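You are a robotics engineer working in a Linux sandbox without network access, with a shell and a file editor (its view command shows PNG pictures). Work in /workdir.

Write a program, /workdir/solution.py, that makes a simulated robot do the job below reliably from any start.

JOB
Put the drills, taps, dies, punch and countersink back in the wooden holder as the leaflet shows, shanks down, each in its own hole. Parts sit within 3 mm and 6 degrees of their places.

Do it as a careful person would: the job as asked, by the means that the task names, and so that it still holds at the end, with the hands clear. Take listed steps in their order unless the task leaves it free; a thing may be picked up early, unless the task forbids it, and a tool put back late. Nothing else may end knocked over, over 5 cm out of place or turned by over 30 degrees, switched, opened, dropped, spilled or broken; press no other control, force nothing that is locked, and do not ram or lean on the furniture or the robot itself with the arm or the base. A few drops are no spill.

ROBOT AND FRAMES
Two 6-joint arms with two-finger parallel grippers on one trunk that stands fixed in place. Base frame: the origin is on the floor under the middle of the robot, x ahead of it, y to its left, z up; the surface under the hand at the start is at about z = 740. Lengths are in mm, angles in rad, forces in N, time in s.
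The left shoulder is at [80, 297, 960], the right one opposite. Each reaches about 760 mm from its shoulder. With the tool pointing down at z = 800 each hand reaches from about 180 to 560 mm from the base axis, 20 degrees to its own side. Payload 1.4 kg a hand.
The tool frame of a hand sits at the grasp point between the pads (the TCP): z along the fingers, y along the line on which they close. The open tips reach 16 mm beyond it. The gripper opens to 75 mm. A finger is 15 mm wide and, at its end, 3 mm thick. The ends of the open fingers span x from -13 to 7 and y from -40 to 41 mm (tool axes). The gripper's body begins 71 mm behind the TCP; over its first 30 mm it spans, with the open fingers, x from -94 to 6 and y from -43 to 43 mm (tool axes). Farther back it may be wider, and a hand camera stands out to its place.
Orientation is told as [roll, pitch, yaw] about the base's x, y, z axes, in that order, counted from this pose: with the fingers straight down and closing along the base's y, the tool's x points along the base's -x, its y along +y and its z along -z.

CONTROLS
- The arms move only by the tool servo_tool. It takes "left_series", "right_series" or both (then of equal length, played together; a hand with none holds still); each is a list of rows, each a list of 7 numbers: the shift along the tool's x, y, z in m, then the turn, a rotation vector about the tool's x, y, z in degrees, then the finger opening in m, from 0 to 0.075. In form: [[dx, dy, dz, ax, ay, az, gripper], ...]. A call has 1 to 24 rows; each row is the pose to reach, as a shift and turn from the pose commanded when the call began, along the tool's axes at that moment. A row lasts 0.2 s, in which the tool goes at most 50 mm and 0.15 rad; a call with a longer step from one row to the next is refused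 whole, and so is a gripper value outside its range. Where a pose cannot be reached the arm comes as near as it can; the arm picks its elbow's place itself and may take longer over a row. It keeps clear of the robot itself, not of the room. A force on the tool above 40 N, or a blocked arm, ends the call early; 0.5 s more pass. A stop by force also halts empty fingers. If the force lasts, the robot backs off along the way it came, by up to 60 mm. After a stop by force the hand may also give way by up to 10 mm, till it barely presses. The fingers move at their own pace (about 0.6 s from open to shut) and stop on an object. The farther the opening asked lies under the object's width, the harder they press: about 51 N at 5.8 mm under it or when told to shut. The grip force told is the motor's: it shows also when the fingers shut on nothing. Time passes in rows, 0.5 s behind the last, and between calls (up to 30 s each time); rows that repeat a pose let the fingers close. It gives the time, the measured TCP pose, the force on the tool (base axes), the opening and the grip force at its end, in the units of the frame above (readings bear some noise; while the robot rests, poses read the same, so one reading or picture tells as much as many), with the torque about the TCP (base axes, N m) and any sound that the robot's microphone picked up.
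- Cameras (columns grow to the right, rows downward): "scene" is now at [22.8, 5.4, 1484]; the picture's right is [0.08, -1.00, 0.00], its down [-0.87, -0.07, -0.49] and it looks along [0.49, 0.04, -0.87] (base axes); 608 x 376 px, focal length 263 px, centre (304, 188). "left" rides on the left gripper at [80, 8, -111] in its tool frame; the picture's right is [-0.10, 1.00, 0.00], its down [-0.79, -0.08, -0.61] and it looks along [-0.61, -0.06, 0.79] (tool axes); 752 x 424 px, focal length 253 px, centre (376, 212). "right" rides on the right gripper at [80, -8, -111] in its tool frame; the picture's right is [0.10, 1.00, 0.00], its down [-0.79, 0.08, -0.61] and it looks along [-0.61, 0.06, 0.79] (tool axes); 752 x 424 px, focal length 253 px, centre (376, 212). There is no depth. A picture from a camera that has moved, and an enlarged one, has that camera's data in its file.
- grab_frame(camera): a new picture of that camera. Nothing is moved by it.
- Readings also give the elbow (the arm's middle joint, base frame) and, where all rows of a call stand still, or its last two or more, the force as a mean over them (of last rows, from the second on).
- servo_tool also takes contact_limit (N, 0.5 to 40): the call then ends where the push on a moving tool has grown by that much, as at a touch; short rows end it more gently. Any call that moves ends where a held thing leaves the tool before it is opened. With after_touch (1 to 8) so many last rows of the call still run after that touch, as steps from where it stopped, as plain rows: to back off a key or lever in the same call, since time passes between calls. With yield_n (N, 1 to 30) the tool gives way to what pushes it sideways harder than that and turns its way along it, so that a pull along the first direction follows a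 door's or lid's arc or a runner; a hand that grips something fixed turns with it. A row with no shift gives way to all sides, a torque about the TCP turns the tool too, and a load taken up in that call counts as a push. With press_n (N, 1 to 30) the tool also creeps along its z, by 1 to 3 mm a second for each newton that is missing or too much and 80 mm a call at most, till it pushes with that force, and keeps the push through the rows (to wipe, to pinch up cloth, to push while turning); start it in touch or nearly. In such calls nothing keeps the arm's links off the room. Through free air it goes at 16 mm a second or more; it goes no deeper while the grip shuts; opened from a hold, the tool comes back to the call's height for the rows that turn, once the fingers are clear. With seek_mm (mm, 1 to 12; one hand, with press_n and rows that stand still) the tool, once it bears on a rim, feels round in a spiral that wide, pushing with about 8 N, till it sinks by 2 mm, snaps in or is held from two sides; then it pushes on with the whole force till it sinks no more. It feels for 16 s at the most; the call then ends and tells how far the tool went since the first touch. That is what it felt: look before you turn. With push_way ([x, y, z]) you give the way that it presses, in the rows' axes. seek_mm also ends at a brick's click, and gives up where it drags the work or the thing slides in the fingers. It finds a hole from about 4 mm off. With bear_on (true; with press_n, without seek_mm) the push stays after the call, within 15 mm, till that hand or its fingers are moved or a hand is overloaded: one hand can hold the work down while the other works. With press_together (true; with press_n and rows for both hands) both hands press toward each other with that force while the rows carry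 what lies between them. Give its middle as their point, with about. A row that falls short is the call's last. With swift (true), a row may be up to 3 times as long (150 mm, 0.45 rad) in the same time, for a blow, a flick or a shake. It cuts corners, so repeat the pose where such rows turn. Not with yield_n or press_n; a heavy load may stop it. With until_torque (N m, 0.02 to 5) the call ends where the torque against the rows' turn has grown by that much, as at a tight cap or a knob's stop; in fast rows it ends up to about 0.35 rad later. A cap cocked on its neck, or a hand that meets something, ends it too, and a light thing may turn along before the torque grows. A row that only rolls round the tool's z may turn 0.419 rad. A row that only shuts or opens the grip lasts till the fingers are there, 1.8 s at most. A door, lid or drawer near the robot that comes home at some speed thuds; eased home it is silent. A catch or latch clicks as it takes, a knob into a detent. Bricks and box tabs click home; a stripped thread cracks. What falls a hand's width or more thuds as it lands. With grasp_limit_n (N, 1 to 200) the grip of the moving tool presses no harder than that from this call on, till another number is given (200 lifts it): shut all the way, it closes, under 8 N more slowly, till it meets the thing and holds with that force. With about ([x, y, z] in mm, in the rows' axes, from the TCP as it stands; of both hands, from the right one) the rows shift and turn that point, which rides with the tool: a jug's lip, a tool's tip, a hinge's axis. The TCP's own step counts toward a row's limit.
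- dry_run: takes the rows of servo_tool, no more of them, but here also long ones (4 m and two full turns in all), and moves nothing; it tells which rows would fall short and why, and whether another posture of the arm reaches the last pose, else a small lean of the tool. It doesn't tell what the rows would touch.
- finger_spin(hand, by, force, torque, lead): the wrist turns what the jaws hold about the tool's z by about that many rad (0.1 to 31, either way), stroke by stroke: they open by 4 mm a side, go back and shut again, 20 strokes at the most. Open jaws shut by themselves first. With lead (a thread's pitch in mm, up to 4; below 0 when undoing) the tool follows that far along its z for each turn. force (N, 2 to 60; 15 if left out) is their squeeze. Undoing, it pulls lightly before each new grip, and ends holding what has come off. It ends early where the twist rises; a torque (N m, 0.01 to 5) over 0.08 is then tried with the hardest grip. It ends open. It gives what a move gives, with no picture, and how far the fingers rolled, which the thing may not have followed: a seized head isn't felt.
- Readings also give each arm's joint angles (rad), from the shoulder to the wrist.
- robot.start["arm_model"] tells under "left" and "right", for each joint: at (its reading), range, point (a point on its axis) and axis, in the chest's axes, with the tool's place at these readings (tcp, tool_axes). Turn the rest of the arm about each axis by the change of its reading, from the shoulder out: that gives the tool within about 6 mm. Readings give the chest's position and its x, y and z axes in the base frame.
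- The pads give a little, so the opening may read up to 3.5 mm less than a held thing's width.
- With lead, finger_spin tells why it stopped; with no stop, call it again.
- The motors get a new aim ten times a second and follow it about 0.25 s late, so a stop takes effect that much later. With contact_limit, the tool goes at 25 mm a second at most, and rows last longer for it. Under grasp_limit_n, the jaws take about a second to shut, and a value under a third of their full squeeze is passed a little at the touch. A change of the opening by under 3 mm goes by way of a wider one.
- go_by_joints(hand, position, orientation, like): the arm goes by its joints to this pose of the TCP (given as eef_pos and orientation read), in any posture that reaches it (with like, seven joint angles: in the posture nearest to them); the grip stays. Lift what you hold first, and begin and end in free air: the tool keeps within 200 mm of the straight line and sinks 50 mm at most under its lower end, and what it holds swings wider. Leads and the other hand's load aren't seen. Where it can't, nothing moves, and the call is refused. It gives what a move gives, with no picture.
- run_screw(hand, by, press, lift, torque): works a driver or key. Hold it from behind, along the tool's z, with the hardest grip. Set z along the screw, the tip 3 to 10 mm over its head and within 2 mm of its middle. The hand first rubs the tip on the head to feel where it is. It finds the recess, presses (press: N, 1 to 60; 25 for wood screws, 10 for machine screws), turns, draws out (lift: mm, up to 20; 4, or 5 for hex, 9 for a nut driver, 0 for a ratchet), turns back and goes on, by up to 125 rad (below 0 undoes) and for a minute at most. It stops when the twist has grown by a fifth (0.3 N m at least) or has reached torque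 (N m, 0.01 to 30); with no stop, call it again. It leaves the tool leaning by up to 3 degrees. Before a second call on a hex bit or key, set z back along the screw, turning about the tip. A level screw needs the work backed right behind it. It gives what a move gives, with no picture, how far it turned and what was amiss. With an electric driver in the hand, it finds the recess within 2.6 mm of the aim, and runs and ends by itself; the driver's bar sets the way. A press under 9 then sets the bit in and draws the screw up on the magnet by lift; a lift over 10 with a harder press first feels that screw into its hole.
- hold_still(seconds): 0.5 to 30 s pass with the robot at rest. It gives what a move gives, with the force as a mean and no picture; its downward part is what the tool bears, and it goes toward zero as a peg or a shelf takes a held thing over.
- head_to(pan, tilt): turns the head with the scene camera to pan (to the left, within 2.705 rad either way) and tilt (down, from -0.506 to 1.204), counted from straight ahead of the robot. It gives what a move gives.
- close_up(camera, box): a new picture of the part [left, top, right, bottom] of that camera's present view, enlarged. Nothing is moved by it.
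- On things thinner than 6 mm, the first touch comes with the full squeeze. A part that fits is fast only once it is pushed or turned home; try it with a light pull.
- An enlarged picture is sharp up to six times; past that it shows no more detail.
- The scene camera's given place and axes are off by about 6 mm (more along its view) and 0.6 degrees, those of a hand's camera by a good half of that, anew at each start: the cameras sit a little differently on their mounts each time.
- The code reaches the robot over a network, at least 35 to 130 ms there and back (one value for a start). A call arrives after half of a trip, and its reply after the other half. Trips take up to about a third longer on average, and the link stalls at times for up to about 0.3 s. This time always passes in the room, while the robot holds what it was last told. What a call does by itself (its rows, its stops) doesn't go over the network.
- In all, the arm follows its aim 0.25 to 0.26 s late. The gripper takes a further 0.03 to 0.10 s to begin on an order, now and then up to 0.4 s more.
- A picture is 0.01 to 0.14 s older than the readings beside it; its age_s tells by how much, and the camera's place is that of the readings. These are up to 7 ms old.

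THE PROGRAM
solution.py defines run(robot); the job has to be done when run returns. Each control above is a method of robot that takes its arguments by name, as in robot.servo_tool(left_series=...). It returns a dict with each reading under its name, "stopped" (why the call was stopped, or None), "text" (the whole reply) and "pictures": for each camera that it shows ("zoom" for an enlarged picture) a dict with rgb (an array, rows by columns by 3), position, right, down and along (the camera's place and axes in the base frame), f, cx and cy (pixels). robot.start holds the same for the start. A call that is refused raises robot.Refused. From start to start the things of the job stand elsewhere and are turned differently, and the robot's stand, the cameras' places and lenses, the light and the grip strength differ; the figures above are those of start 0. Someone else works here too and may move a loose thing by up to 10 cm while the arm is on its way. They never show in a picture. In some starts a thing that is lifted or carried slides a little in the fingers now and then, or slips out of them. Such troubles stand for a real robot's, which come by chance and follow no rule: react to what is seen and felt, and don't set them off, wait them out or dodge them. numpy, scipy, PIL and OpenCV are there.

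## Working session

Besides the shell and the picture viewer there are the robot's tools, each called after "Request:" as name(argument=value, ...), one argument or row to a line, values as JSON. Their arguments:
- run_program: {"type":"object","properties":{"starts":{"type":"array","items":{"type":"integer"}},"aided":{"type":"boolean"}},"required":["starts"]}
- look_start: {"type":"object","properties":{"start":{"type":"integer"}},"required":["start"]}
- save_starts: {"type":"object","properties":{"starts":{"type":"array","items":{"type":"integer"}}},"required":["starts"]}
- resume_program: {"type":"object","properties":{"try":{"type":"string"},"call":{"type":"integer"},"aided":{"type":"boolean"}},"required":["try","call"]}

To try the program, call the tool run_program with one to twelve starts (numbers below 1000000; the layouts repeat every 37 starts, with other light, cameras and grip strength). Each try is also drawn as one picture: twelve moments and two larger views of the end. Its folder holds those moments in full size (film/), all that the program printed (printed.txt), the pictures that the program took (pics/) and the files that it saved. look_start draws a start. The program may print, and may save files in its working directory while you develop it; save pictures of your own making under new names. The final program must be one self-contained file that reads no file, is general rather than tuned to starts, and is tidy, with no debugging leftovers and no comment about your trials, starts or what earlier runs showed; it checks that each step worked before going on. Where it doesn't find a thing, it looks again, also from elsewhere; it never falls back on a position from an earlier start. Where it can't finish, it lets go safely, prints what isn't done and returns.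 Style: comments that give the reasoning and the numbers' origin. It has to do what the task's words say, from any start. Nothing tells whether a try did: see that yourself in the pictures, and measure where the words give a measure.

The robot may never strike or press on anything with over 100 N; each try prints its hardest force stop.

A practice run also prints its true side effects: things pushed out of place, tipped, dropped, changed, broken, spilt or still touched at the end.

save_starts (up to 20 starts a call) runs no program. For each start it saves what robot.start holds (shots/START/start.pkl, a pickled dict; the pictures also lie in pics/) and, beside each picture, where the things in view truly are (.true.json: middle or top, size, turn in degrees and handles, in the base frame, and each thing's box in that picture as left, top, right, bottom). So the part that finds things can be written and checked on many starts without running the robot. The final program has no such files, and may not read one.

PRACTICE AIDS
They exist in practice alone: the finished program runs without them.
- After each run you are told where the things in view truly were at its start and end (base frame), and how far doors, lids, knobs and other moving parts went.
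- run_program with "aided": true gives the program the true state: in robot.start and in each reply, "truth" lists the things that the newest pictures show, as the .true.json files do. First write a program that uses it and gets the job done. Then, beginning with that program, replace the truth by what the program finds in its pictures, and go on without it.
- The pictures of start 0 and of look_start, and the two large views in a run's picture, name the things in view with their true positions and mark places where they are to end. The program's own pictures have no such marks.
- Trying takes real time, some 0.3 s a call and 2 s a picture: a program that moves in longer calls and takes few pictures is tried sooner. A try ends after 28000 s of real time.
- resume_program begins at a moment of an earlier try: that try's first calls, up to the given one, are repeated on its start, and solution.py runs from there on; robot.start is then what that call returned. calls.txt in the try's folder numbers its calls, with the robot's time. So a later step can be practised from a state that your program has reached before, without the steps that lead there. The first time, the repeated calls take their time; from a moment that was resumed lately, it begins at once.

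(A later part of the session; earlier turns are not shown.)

View /workdir/dev/m.png

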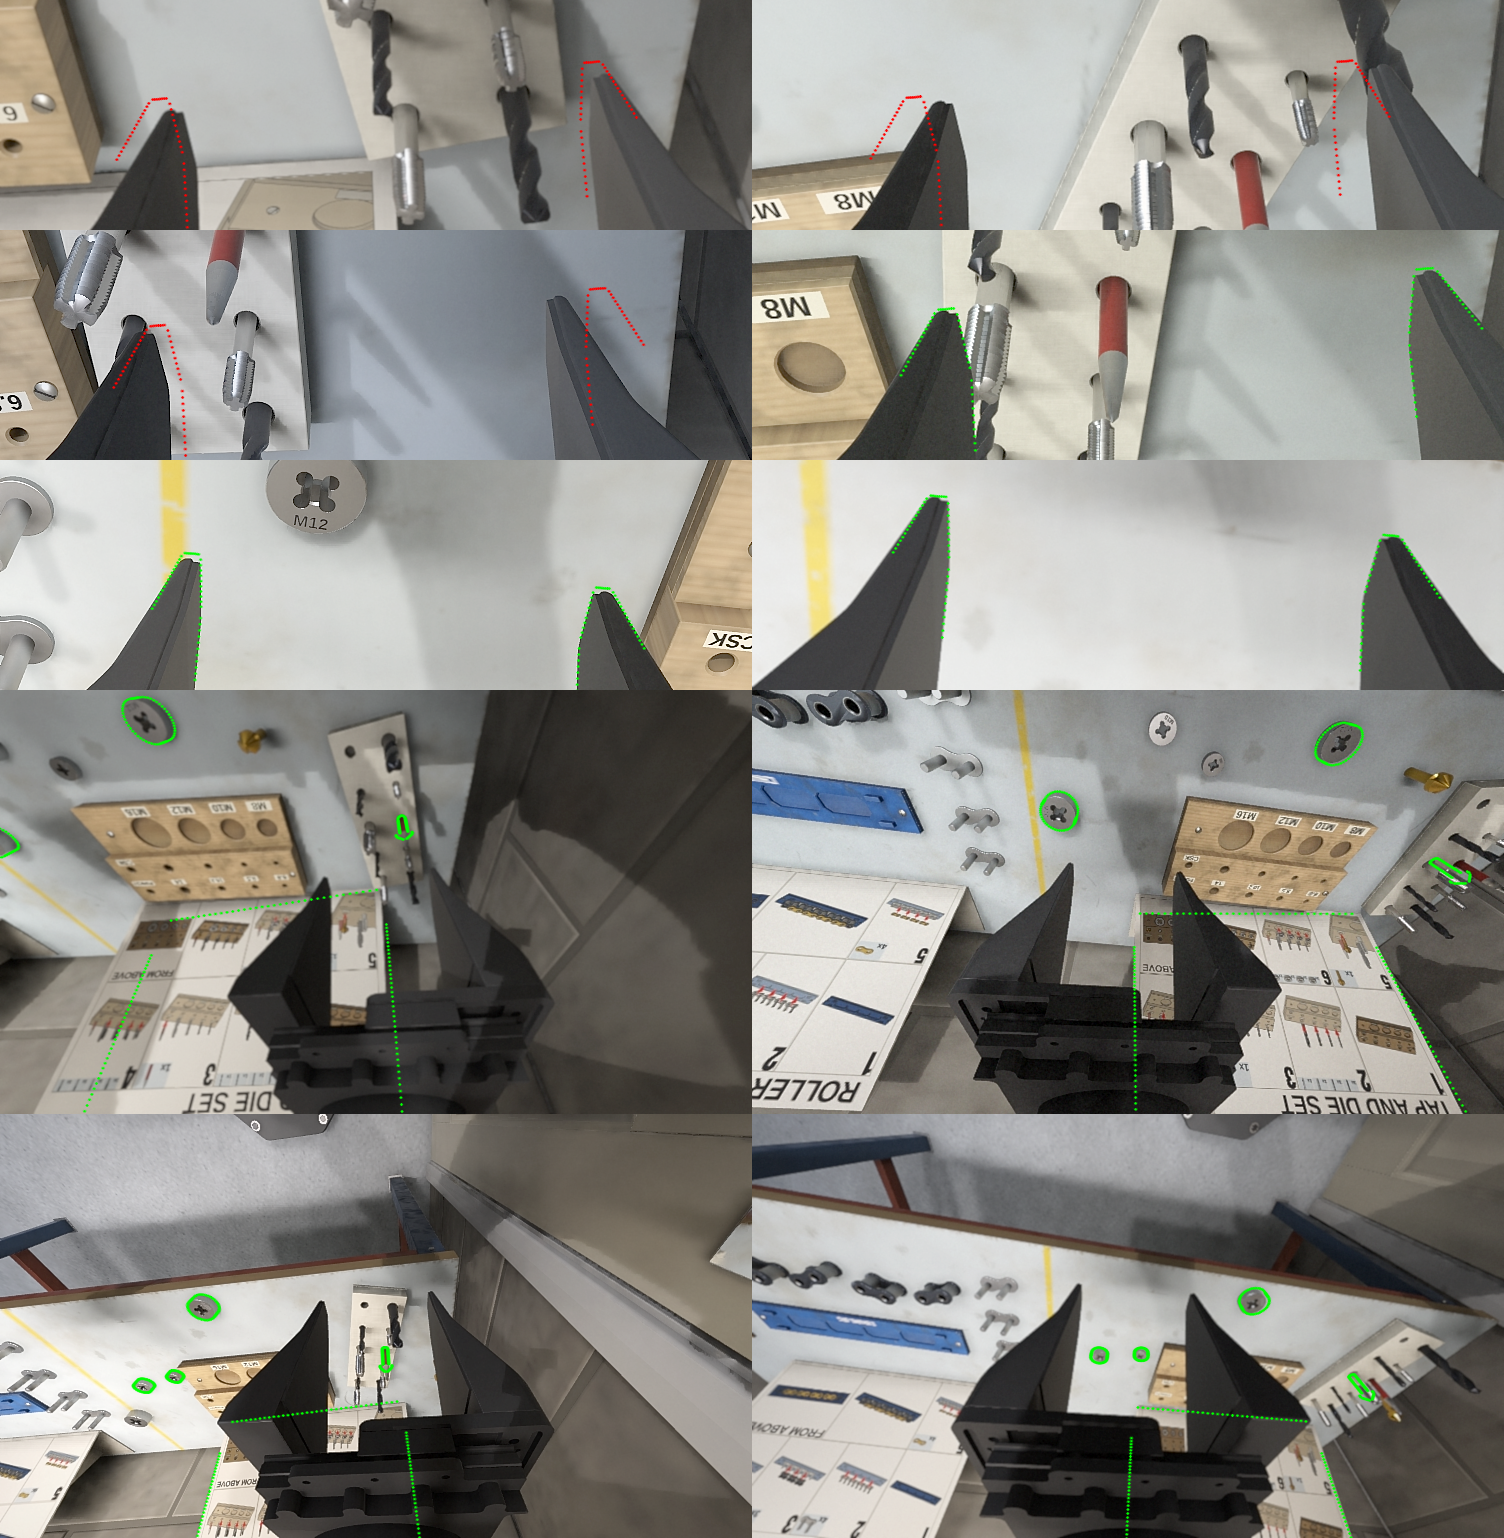

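```bash
cd /workdir && wc -l dev/src/*.py && cat dev/build.sh
```

```text
    9 dev/src/05_trace.py
  119 dev/src/10_geometry.py
  185 dev/src/20_edges.py
  274 dev/src/30_things.py
  185 dev/src/40_arm.py
  252 dev/src/50_bench.py
 1024 total
#!/bin/bash
cd /workdir; cat dev/src/*.py > dev/lib.py; cp dev/lib.py solution.py
[ -n "$1" ] && cat "$1" >> solution.py
python3 -m py_compile solution.py
```

```bash
cd /workdir && cat dev/src/05_trace.py dev/src/10_geometry.py dev/src/20_edges.py
```

```text
TRACE = []


def trace(*items):
    import numpy
    with numpy.printoptions(precision=2, suppress=True, linewidth=250):
        TRACE.append(" ".join(str(numpy.array(i) if isinstance(i, (list, tuple, float)) else i) for i in items))


from functools import lru_cache

import cv2
import numpy as np
from scipy.linalg import block_diag
from scipy.spatial import ConvexHull
from scipy.spatial.transform import Rotation

UP = np.array([0.0, 0.0, 1.0])
TOOL_DOWN = np.diag([-1.0, 1.0, -1.0])      # the tool's axes at orientation zero


# ---------------------------------------------------------------------------------------
# Poses (4 x 4 matrices, lengths in mm) and convex solids
# ---------------------------------------------------------------------------------------

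def frame(axes=None, origin=(0, 0, 0)):
    pose = np.eye(4)
    if axes is not None:
        pose[:3, :3] = axes
    pose[:3, 3] = origin
    return pose


def turn(vector):
    return cv2.Rodrigues(np.asarray(vector, float))[0]


def turn_vector(axes):
    return Rotation.from_matrix(axes).as_rotvec()


def inverse(pose):
    return frame(pose[:3, :3].T, -pose[:3, :3].T @ pose[:3, 3])


def carry(pose, points):
    return np.asarray(points, float) @ pose[:3, :3].T + pose[:3, 3]


def flat_frame(x, y, z, yaw=0.0):
    return frame(turn([0, 0, yaw]), (x, y, z))


def flat_frames(spots, yaws):
    """flat_frame() for rows of (x, y, z) and their yaws."""
    poses = np.tile(np.eye(4), (len(spots), 1, 1))
    poses[:, 0, 0] = poses[:, 1, 1] = np.cos(yaws)
    poses[:, 1, 0], poses[:, 0, 1] = np.sin(yaws), -np.sin(yaws)
    poses[:, :3, 3] = spots
    return poses


def bearing(vectors):
    return np.arctan2(vectors[..., 1], vectors[..., 0])


def nudged(pose, step):
    """The pose shifted by step[:3] and turned about its origin by step[3:] (base axes)."""
    return frame(turn(step[3:]) @ pose[:3, :3], pose[:3, 3] + step[:3])


def offset(pose, target):
    """The step that nudged() needs to take pose to target."""
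    return np.r_[target[:3, 3] - pose[:3, 3], turn_vector(target[:3, :3] @ pose[:3, :3].T)]


def shifted(pose, shift):
    return frame(pose[:3, :3], pose[:3, 3] + shift)


def hand_axes(heading, lean):
    """Tool axes with level jaws: the fingers lean by `lean` degrees from straight down
    toward `heading` (degrees from the base's x); the camera trails behind them."""
    return turn([0, 0, np.radians(heading)]) @ turn([0, -np.radians(lean), 0]) @ TOOL_DOWN


def unit(vectors):
    return vectors / np.maximum(np.linalg.norm(vectors, axis=-1, keepdims=True), 1e-9)


def norm(vector):
    return float(np.linalg.norm(vector))


def lattice(*axes):
    """All combinations of the axes' values, as rows."""
    return np.stack(np.meshgrid(*axes, indexing="ij"), -1).reshape(-1, len(axes)).astype(float)


def steps(half, step):
    """Values from -half to half, zero among them."""
    count = int(half / step + 1e-6)
    return step * np.arange(-count, count + 1)


class Solid:
    """The convex hull of some corners, kept as its faces' planes."""

    def __init__(self, corners):
        self.corners = np.reshape(corners, (-1, 3))
        planes = np.unique(ConvexHull(self.corners).equations.round(4), axis=0)
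        self.normals, self.levels = planes[:, :3], planes[:, 3]
        self.low, self.high = self.corners.min(axis=0), self.corners.max(axis=0)

    def clearance(self, points, enough):
        """The points' least distance from it (a little too small at its edges), up to `enough`."""
        near = points[np.all((points > self.low - enough) & (points < self.high + enough), axis=1)]
        return (near @ self.normals.T + self.levels).max(axis=1).min(initial=enough)

    def hides(self, eye, points, margin=1.0):
        """Whether the lines of sight to the points pass through it, widened by margin."""
        outside = self.normals @ eye + self.levels - margin
        rate = (points - eye) @ self.normals.T
        crossing = -outside / np.where(np.abs(rate) < 1e-9, 1e-9, rate)
        enters = np.where(rate < 0, crossing, 0).max(axis=1)
        return enters < np.where(rate >= 0, crossing, 1).min(axis=1).clip(max=1)


# ---------------------------------------------------------------------------------------
# Pictures, and matching known edges to them
# ---------------------------------------------------------------------------------------

LIGHT, BLUE, WARM = 0, 1, 2     # channels: brightness, blue (paper on wood), red less blue
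ANY = (LIGHT, 0)                # an edge that may show as any change of colour


class View:
    """A picture with its lens. `camera` is the camera's pose, as told until it is fitted."""

    def __init__(self, picture):
        self.rgb = picture["rgb"].astype(np.float32)
        self.size = np.array(self.rgb.shape[1::-1])
        self.f = picture["f"]
        self.centre = np.array([picture["cx"], picture["cy"]]) - 0.5    # in array indices
        axes = np.array([picture["right"], picture["down"], picture["along"]]).T
        self.camera = frame(Rotation.from_matrix(axes).as_matrix(), picture["position"])
        smooth = cv2.GaussianBlur(self.rgb, (0, 0), 0.7)
        self.channels = np.dstack([smooth.mean(axis=2), smooth[..., 2],
                                   smooth[..., 0] - smooth[..., 2]])
        self.covered = np.zeros(self.rgb.shape[:2], np.uint8)

    @property
    def eye(self):
        return self.camera[:3, 3]

    def project(self, points, camera=None):
        """Pixels of the points; those behind the lens are sent far outside the picture."""
        camera = self.camera if camera is None else camera
        local = (points - camera[:3, 3]) @ camera[:3, :3]
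        pixels = self.centre + self.f * local[..., :2] / np.maximum(local[..., 2:], 1.0)
        return np.where(local[..., 2:] > 15, pixels, -1e4)

    def shows(self, pixels, margin=2):
        return np.all((pixels >= margin) & (pixels < self.size - 1 - margin), axis=-1)

    def cover(self, corners):
        """Mark what a convex body hides, so that scan() leaves it out."""
        outline = self.project(corners)
        outline = outline[outline[:, 0] > -1e4].round().astype(np.int32)
        if len(outline) > 2:
            cv2.fillConvexPoly(self.covered, cv2.convexHull(outline), 1)

    def sample(self, pixels):
        if not len(pixels):
            return np.zeros(pixels.shape[:-1] + (3,))
        return cv2.remap(self.channels, pixels.astype(np.float32), None, cv2.INTER_LINEAR,
                         borderMode=cv2.BORDER_REPLICATE)


class Edges:
    """Points on a thing's edges, each with the edge's direction, the way to its inner side,
    the channel that shows it, whether that rises (1) or falls (-1) toward the inside or may
    do either (0), and a weight."""

    def __init__(self, rows=()):
        self.rows = np.vstack([np.zeros((0, 12)), *rows])
        self.points, self.along, self.inward = np.split(self.rows[:, :9], 3, axis=1)
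        self.channel = self.rows[:, 9].astype(int)
        self.rise, self.weight = self.rows[:, 10], self.rows[:, 11]

    def __len__(self):
        return len(self.rows)

    def only(self, keep):
        return Edges([self.rows[keep]])

    def thinned(self, count):
        """About `count` points of equal weight that stand for all."""
        total = np.cumsum(self.weight)
        picks = np.searchsorted(total, (np.arange(count) + 0.5) / count * total[-1])
        return self.only(np.unique(picks))

    def placed(self, pose):
        axes = pose[:3, :3].T
        return Edges([np.c_[carry(pose, self.points), self.along @ axes, self.inward @ axes,
                            self.rows[:, 9:]]])


def edge_rows(points, along, inward, sense, weight):
    same = np.ones((len(points), 1))
    return np.c_[points, same * along, same * inward, same * [*sense, weight]]


def line_edge(start, end, inward, sense, spacing=2.5, weight=1.0):
    start, end = np.asarray(start, float), np.asarray(end, float)
    count = max(2, int(norm(end - start) / spacing))
    share = (np.arange(count)[:, None] + 1.0) / (count + 1)      # corners are left out
    return edge_rows(start + share * (end - start), unit(end - start), inward, sense, weight)


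def circle_edge(centre, radius, sense, count, weight=1.0):
    angle = (np.arange(count) + 0.5) * 2 * np.pi / count
    out = np.c_[np.cos(angle), np.sin(angle), np.zeros(count)]
    return edge_rows(centre + radius * out, np.cross(UP, out), -out, sense, weight)


def contrast(edges, inner, outer):
    """How well pairs of colours (edge points by samples by channels) suit the edges. It is
    taken relative to the brightness, so that light and shade count alike."""
    change = inner - outer
    named = np.take_along_axis(change, edges.channel[:, None, None], 2)[..., 0]
    either = np.hypot(change[..., LIGHT], change[..., WARM])
    rise = edges.rise[:, None]
    return np.where(rise == 0, either, named * rise) / ((inner + outer)[..., LIGHT] / 2 + 20)


def scan(view, edges, poses, width):
    """Score many poses of a thing, from about 0 to 1, by the colours `width` mm to both sides
    of its edges. That finds it from up to `width` off, as a start for fit_edges()."""
    covered = cv2.dilate(view.covered, np.ones((5, 5), np.uint8))
    colours = np.where(covered[..., None], np.nan, view.channels)
    colours = np.pad(colours, ((1, 1), (1, 1), (0, 0)), constant_values=np.nan)
    lens = np.array([[view.f, 0, view.centre[0] + 1.5], [0, view.f, view.centre[1] + 1.5], [0, 0, 1]])
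    lens = lens @ inverse(view.camera)[:3]
    sides = [np.c_[edges.points + s * width * edges.inward, np.ones(len(edges))] for s in (1, -1)]
    scores = []
    for batch in np.array_split(poses, 1 + len(poses) * len(edges) // 200000):
        matrices = (lens @ batch).transpose(1, 2, 0).astype(np.float32)
        pair = []
        for points in sides:
            across, down, depth = points.astype(np.float32) @ matrices
            depth = np.maximum(depth, 1e-3)
            pair.append(colours[np.clip(down / depth, 0, view.size[1] + 1).astype(int),
                                np.clip(across / depth, 0, view.size[0] + 1).astype(int)])
        # Grain and stains give contrasts of some 0.03; a true edge's is mostly over 0.2.
        fits = np.clip(contrast(edges, *pair) / 0.2, -1, 1) - 0.15 * (edges.rise == 0)[:, None]
        scores.append(np.nan_to_num(fits).mean(axis=0))
    return np.concatenate(scores)


def find_edges(view, edges, camera, reach):
    """Search `reach` pixels to both sides of each edge point. Gives the pixels found, the
    edges' normals there, how far off they lay, and weights that are zero where nothing shows."""
    pixels = view.project(edges.points, camera)
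    along = view.project(edges.points + 0.1 * edges.along, camera) - pixels
    inward = view.project(edges.points + 0.1 * edges.inward, camera) - pixels
    normals = unit(along[:, ::-1] * [1, -1])
    normals *= np.where(np.sum(normals * inward, 1) < 0, -1, 1)[:, None]
    way = steps(reach + 0.5, 0.5)
    spots = pixels[:, None] + way[None, :, None] * normals[:, None]
    slope = contrast(edges, *(view.sample(spots + s * normals[:, None]) for s in (0.75, -0.75)))
    peak = (slope[:, 1:-1] >= slope[:, :-2]) & (slope[:, 1:-1] > slope[:, 2:])
    favour = np.exp(-0.5 * (way[1:-1] / reach) ** 2)
    best = np.argmax(np.where(peak, slope[:, 1:-1] * favour, -1), axis=1)
    index = np.arange(len(best))
    before, top, after = (slope[index, best + k] for k in range(3))
    fine = 0.25 * (before - after) / np.minimum(before - 2 * top + after, -1e-6)
    off = way[best + 1] + np.clip(fine, -0.25, 0.25)
    found = pixels + off[:, None] * normals
    # Grain and wood figure give slopes up to about 0.03; true edges 0.1 and more.
    weights = np.clip((top - 0.03) / 0.09, 0, 1) * peak[index, best] * view.shows(found)
    return found, normals, off, weights * edges.weight


def fit_edges(view, models, place, start, prior, reaches, guess=None):
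    """Fit parameters so that the models' edges meet the picture's. place(parameters) gives
    the camera's pose in each model's frame; prior is the inverse covariance round `start`;
    guess, if given, holds the camera poses from which to search first. Gives the parameters,
    their covariance, and for each model the share of its edges that were met."""
    values = np.array(start, float)
    for reach in reaches:
        cameras, guess = guess or place(values), None
        hits = [find_edges(view, edges, camera, reach) for edges, camera in zip(models, cameras)]
        found, normals, off, weights = (np.concatenate(column) for column in zip(*hits))

        def misses(trial):
            pixels = [view.project(edges.points, camera) for edges, camera in zip(models, place(trial))]
            return np.sum((np.vstack(pixels) - found) * normals, axis=1)

        miss = misses(values)
        slopes = np.array([misses(values + 1e-5 * e) - miss for e in np.eye(len(values))]).T / 1e-5
        for _ in range(4):
            robust = weights / (1 + (off / (0.35 * reach)) ** 2) ** 2
            # Neighbouring points err alike, so each counts as good to one pixel only.
            information = prior + slopes.T @ (robust[:, None] * slopes)
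            step = -np.linalg.solve(information, slopes.T @ (robust * miss) + prior @ (values - start))
            values = values + step
            off = miss = miss + slopes @ step
    met = np.split(weights * (np.abs(miss) < 0.5 * reaches[-1]), np.cumsum([len(m) for m in models]))
    shares = [hits.sum() / max(edges.weight.sum(), 1e-6) for hits, edges in zip(met, models)]
    return values, np.linalg.inv(information), shares
```

```bash
cd /workdir && cat dev/src/30_things.py
```

```text
# ---------------------------------------------------------------------------------------
# The things of the job, measured in enlarged pictures. Heights count from the bench.
# ---------------------------------------------------------------------------------------

BENCH_Z = 740.0

# The holder's frame: origin under the M8 tap's hole, x toward the leaflet, y to the left.
COLUMNS = (0.0, -46.0, -98.0, -156.0, -210.0)
DRILL_ROW, TAP_ROW, DIE_ROW = 42.0, 0.0, -48.0
UPPER_TIER, LOWER_TIER = 31.0, 19.0
HOLDER_LEFT, HOLDER_RIGHT = 25.8, -233.9
HOLDER_FRONT, HOLDER_STEP, HOLDER_BACK = -86.0, -20.0, 61.7
CHAMFER = 1.1                               # at the mouth of every hole and pocket
BORE_PLAY, POCKET_PLAY = 0.72, 1.47         # on the diameter
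BORE_FLOOR, POCKET_FLOOR = 7.0, 14.0
LABELS = (                                  # x, y, height, size along x, size along y
    *((25.3, y, UPPER_TIER, 9.3, 20.1) for y in COLUMNS[:4]),
    *((-78.2, y, LOWER_TIER, 12.2, 30.1) for y in COLUMNS[:4]),
    (25.3, COLUMNS[4], UPPER_TIER, 9.3, 32.2), (-12.8, COLUMNS[4], UPPER_TIER, 9.3, 22.2))

# The wash rack's frame: origin under its middle, x along it. Each of its holes is bored for
# one shank, so a part's hole belongs to the rack's shape.
RACK_LENGTH, RACK_WIDTH = 216.0, 80.0
RACK_TOP, RACK_FLOOR, RACK_PLAY = 25.0, 5.0, 1.6

# The leaflet's frame: origin in the middle of its lower edge. It leans back by 15 degrees.
LEAFLET_WIDTH, LEAFLET_HEIGHT, LEAFLET_LEAN, LEAFLET_DEPTH = 420.0, 295.0, 79.0, 121.0

# A finger's sections in the tool's axes: z, how far it reaches toward -x, its thickness.
FINGER = ((16, -6, 3), (0, -23, 7), (-25, -49, 12), (-48, -80, 21), (-55, -98, 24), (-68, -98, 24))
FINGER_BACK = 6.5                           # the straight edge that faces the camera


def block(x, y, z):
    """The 2 x 2 x 2 corners of a box (or one layer of them)."""
    return np.array([[[(a, b, c) for b in y] for a in x] for c in z], float)


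def gripper_blocks(gap):
    """The gripper as convex blocks: ten of the fingers, then the body, its two motors, the
    camera and its stalk."""
    blocks = [np.concatenate([block((reach, FINGER_BACK), (s * gap / 2, s * (gap / 2 + thick)), (z,))
                              for z, reach, thick in FINGER[i:i + 2]])
              for i in range(len(FINGER) - 1) for s in (-1, 1)]
    camera = [[[(x, y, z) for y in (-24, 24)] for x, z in pair]
              for pair in (((86, -111), (100, -129)), ((69, -124), (82, -142)))]
    return blocks + [block((-100, 6), (-43, 43), (-62, -92)), block((-77, -17), (-30, 30), (-92, -200)),
                     block((-130, -77), (-30, 30), (-130, -190)), np.array(camera, float),
                     block((-17, 70), (-14, 14), (-118, -134))]


@lru_cache(maxsize=None)
def gripper_solids(gap):
    return [Solid(corners) for corners in gripper_blocks(gap)]


@lru_cache(maxsize=None)
def gripper_skin(gap):
    """Points on the gripper's surface, closest at the fingers' ends."""
    points = []
    for index, corners in enumerate(gripper_blocks(gap)):
        spacing = 5 if index < 4 else 12
        inner = True
        for axis in range(3):
            low, high = np.split(corners, 2, axis)
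            count = 2 + int(np.linalg.norm(high - low, axis=-1).max() / spacing)
            share = np.linspace(0, 1, count).reshape([-1 if a == axis else 1 for a in range(4)])
            corners = low + share * (high - low)
            inner = inner & (share > 0) & (share < 1)
        points.append(corners[~inner[..., 0]])
    return np.vstack(points)


def finger_edges(gap):
    """The ends of the open fingers as their own camera sees them, in the tool's frame."""
    rows = []
    for s in (-1, 1):
        inner, out = s * gap / 2, np.array([0, s, 0])
        rows += [line_edge((6, inner, 16), (6, inner + 2.6 * s, 16), (0, 0, -1), (LIGHT, -1), 0.3),
                 line_edge((6, inner + 2.6 * s, 16), (6, inner + 4.7 * s, 0), -out, (LIGHT, -1), 1),
                 line_edge((6, inner, 16), (-4.5, inner, 16), out, (LIGHT, -1), 1),
                 line_edge((-4.5, inner, 16), (-13, inner, 8), out, (LIGHT, -1), 1)]
    return Edges(rows)


def top_rim(left, right, front, back, height, eye, against, sides="fblr", spacing=6.0):
    """The rim of a block's top. Where it hides the side under it, it stands against the
    background in the sense `against`; elsewhere the top is the brighter face."""
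    rows = []
    for side, start, end, inward in (("f", (front, left), (front, right), (1, 0, 0)),
                                     ("b", (back, left), (back, right), (-1, 0, 0)),
                                     ("l", (front, left), (back, left), (0, -1, 0)),
                                     ("r", (front, right), (back, right), (0, 1, 0))):
        if side in sides:
            hidden = (eye[:2] - start) @ inward[:2] > 0
            rows.append(line_edge((*start, height), (*end, height), inward,
                                  against if hidden else (LIGHT, 1), spacing))
    return rows


def doubt(level, height=0.01, tilt=1e-4, yaw=1e-4):
    """The covariance of a step for nudged(), from standard deviations in mm and rad."""
    return np.diag([level, level, height, tilt, tilt, yaw]) ** 2


class Thing:
    """Something with a pose (None while unknown), that pose's covariance, convex solids, and
    edges(eye), which gives what shows from an eye in its own frame."""
    pose = None
    spread = None
    solids = ()

    def marks(self, eye):
        """The edges by which scan() tells it from other things."""
        return self.edges(eye)


class Surroundings(Thing):
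    """What lies round the holder, in its frame: the bench, the walls to the left and behind, the
    door's lever, and on the right, past the yellow line, the neighbour's parts and leaflet."""
    solids = [Solid(block(*box)) for box in (
        ((-400, 400), (-900, 600), (-100, 0)), ((-700, 400), (410, 600), (0, 800)),
        ((230, 400), (-900, 600), (0, 800)), ((-450, -270), (360, 600), (240, 320)),
        ((-220, 400), (-900, -485), (0, 42)), ((70, 400), (-900, -500), (0, 300)))]


class Leaflet(Thing):
    solids = [Solid([(x, y, z) for y in (-LEAFLET_WIDTH / 2, LEAFLET_WIDTH / 2)
                     for x, z in ((0, 0), (LEAFLET_LEAN, LEAFLET_HEIGHT), (LEAFLET_DEPTH, 0))])]

    def edges(self, eye):
        """Its face's rim: brighter than the wall, and warmer than the bench."""
        top, half = np.array([LEAFLET_LEAN, 0, LEAFLET_HEIGHT]), np.array([0, LEAFLET_WIDTH / 2, 0])
        rows = [line_edge(-half, half, unit(top), (WARM, 1), 12),
                line_edge(top - half, top + half, -unit(top), (LIGHT, 1), 12)]
        rows += [line_edge(s * half + 0.2 * top, s * half + top, (0, -s, 0), (LIGHT, 1), 6) for s in (-1, 1)]
        return Edges(rows)


class Holder(Thing):
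    def __init__(self, parts):
        self.parts = parts
        width = (HOLDER_RIGHT, HOLDER_LEFT)
        self.solids = [Solid(block((HOLDER_STEP, HOLDER_BACK), width, (0, UPPER_TIER))),
                       Solid(block((HOLDER_FRONT, HOLDER_STEP), width, (0, LOWER_TIER)))]

    def edges(self, eye):
        rows = []
        for x, y, z, deep, wide in LABELS:
            for s in (-1, 1):
                rows += [line_edge((x + s * deep / 2, y - wide / 2, z), (x + s * deep / 2, y + wide / 2, z),
                                   (-s, 0, 0), (BLUE, 1)),
                         line_edge((x - deep / 2, y + s * wide / 2, z), (x + deep / 2, y + s * wide / 2, z),
                                   (0, -s, 0), (BLUE, 1))]
        for part in self.parts:
            if part.place != "seat":
                play, count = (POCKET_PLAY, 24) if part.kind == "die" else (BORE_PLAY, 16)
                rows.append(circle_edge(part.seat - CHAMFER * UP, part.shank + play / 2, (LIGHT, -1), count))
        sides = (HOLDER_LEFT, HOLDER_RIGHT)
        rows += top_rim(*sides, HOLDER_STEP, HOLDER_BACK, UPPER_TIER, eye, (WARM, 1))
        rows += top_rim(*sides, HOLDER_FRONT, HOLDER_STEP, LOWER_TIER, eye, (WARM, 1), "flr")
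        return Edges(rows)

    @staticmethod
    def outline():
        """For a first, coarse search: wood inside its rim and none outside, from any side."""
        above = np.array([-30.0, -100.0, 500.0])
        return Edges(top_rim(HOLDER_LEFT, HOLDER_RIGHT, HOLDER_FRONT, HOLDER_BACK, LOWER_TIER, above,
                             (WARM, 1), spacing=18))


class Rack(Thing):
    def __init__(self, parts):
        self.parts = [part for part in parts if part.slot is not None]
        self.solids = [Solid(block(np.array([-0.5, 0.5]) * RACK_LENGTH, np.array([-0.5, 0.5]) * RACK_WIDTH,
                                   (0, RACK_TOP)))]

    def edges(self, eye):
        rows = top_rim(RACK_WIDTH / 2, -RACK_WIDTH / 2, -RACK_LENGTH / 2, RACK_LENGTH / 2, RACK_TOP,
                       eye, ANY, spacing=4.0)
        for part in self.parts:
            mouth = part.slot + (RACK_TOP - RACK_FLOOR) * UP
            rim = circle_edge(mouth, part.shank + RACK_PLAY / 2, (LIGHT, -1), 12)
            rows.append(rim[(rim[:, :3] - mouth) @ (eye - mouth) > 0] if part.place == "rack" else rim)
        return Edges(rows)

    def marks(self, eye):
        """Its top is warmer in colour than the bench, and its holes are dark."""
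        above = np.array([0.0, 0.0, 500.0])
        rows = top_rim(RACK_WIDTH / 2, -RACK_WIDTH / 2, -RACK_LENGTH / 2, RACK_LENGTH / 2, RACK_TOP,
                       above, (WARM, 1), spacing=16)
        rows += [circle_edge(part.slot + (RACK_TOP - RACK_FLOOR) * UP, 5.0, (LIGHT, -1), 4)
                 for part in self.parts]
        return Edges(rows)


class Part(Thing):
    """A round part, in a frame with the origin in the middle of its foot and z along it.
    outline lists (height, radius); up to the height `plain` it is a smooth cylinder. seat is
    the mouth of its hole in the holder's frame, slot its foot's place in the rack's."""

    def __init__(self, name, kind, outline, plain, row, column, slot=None):
        self.name, self.kind, self.plain = name, kind, plain
        self.outline = np.array(outline, float)
        self.length, self.radius = self.outline[-1, 0], self.outline[:, 1].max()
        self.shank = self.outline[0, 1]
        self.seat = np.array([row, COLUMNS[column], LOWER_TIER if kind == "die" else UPPER_TIER])
        self.depth = self.seat[2] - (POCKET_FLOOR if kind == "die" else BORE_FLOOR)
        self.slot = None if slot is None else np.array([*slot, RACK_FLOOR])
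        self.place = None       # "rack", "bench", "hand", "seat", or None while not found
        self.solids = [Solid(self.rings(self.outline[i:i + 2, 0])) for i in range(len(outline) - 1)
                       if self.outline[i + 1, 0] - self.outline[i, 0] > 1]
        self.skin = self.rings(np.unique(np.r_[self.outline[:, 0], np.arange(0, self.length, 6)]))

    def radius_at(self, height):
        return np.interp(height, *self.outline.T)

    def rings(self, heights):
        angles = np.arange(12) * np.pi / 6
        return np.array([(self.radius_at(h) * np.cos(a), self.radius_at(h) * np.sin(a), h)
                         for h in heights for a in angles])

    def edges(self, eye):
        toward = unit(eye * [1, 1, 0])
        side = np.cross(UP, toward)
        sense = (LIGHT, -1) if self.kind == "drill" else ANY    # drills are nearly black
        heights = np.unique(np.r_[self.outline[:, 0], self.plain])
        rows = []
        for low, high in zip(heights, heights[1:]):
            if high - low > 3:
                # Flutes and threads make a ragged edge, which counts for less.
                weight = 0.15 if high > self.plain and self.kind in ("drill", "tap") else 1.0
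                rows += [line_edge(*(h * UP + s * self.radius_at(h) * side for h in (low, high)),
                                   -s * side, sense, 1.5, weight) for s in (-1, 1)]
        for height in (0.0, self.length) if self.kind == "die" else (0.0,):
            rim = circle_edge(height * UP, self.shank, sense, 48 if self.kind == "die" else 24)
            # A rim stands against the background where just one of its two faces shows.
            side_shows = (rim[:, :3] - height * UP) @ toward > 0
            end_shows = eye[2] > height if height else eye[2] < 0
            rows.append(rim[side_shows != end_shows])
        return Edges(rows)

    def marks(self, eye):
        """On the pale bench a die is darker, with a black middle, and the countersink is gold."""
        rows = self.edges(eye).thinned(28).rows
        rows[:, 9:11] = (WARM, 1) if self.kind == "countersink" else (LIGHT, -1)
        middle = circle_edge(self.length * UP, 0.42 * self.radius, (LIGHT, -1), 12)
        return Edges([rows, middle] if self.kind == "die" else [rows])


def make_parts():
    """The parts in the order of the leaflet's steps."""
    def drill(column, width, length, slot):
        outline = [(0, width / 2), (length - 0.3 * width, width / 2), (length, 0.5)]
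        return Part(f"{width} mm drill", "drill", outline, 0.35 * length, DRILL_ROW, column, slot)

    def tap(column, width, shank, neck, length, slot):
        outline = [(0, shank / 2), (neck, shank / 2), (neck + 0.1, width / 2), (length, width / 2)]
        return Part(f"M{width} tap", "tap", outline, neck, TAP_ROW, column, slot)

    def die(column, thread, width, height):
        outline = [(0, width / 2), (height, width / 2)]
        return Part(f"M{thread} die", "die", outline, height, DIE_ROW, column)

    return [drill(3, 14, 107, (-88, 21)), drill(2, 10.2, 89, (88, 21)),
            drill(1, 8.5, 79, (-44, -21)), drill(0, 6.8, 74, (44, -21)),
            Part("punch", "punch", [(0, 5), (63, 5), (89, 1)], 63, DRILL_ROW, 4, (0, 21)),
            tap(3, 16, 12, 44, 80, (0, -21)), tap(2, 12, 9, 45, 75, (88, -21)),
            tap(1, 10, 7, 45, 70, (44, 21)), tap(0, 8, 6, 34, 56, (-44, 21)),
            Part("countersink", "countersink", [(0, 5), (38, 5), (38.1, 10), (44, 10), (54, 1)],
                 38, TAP_ROW, 4, (-88, -21)),
            die(3, 16, 45, 18), die(2, 12, 38, 14), die(1, 10, 30, 11), die(0, 8, 25, 9)]
```

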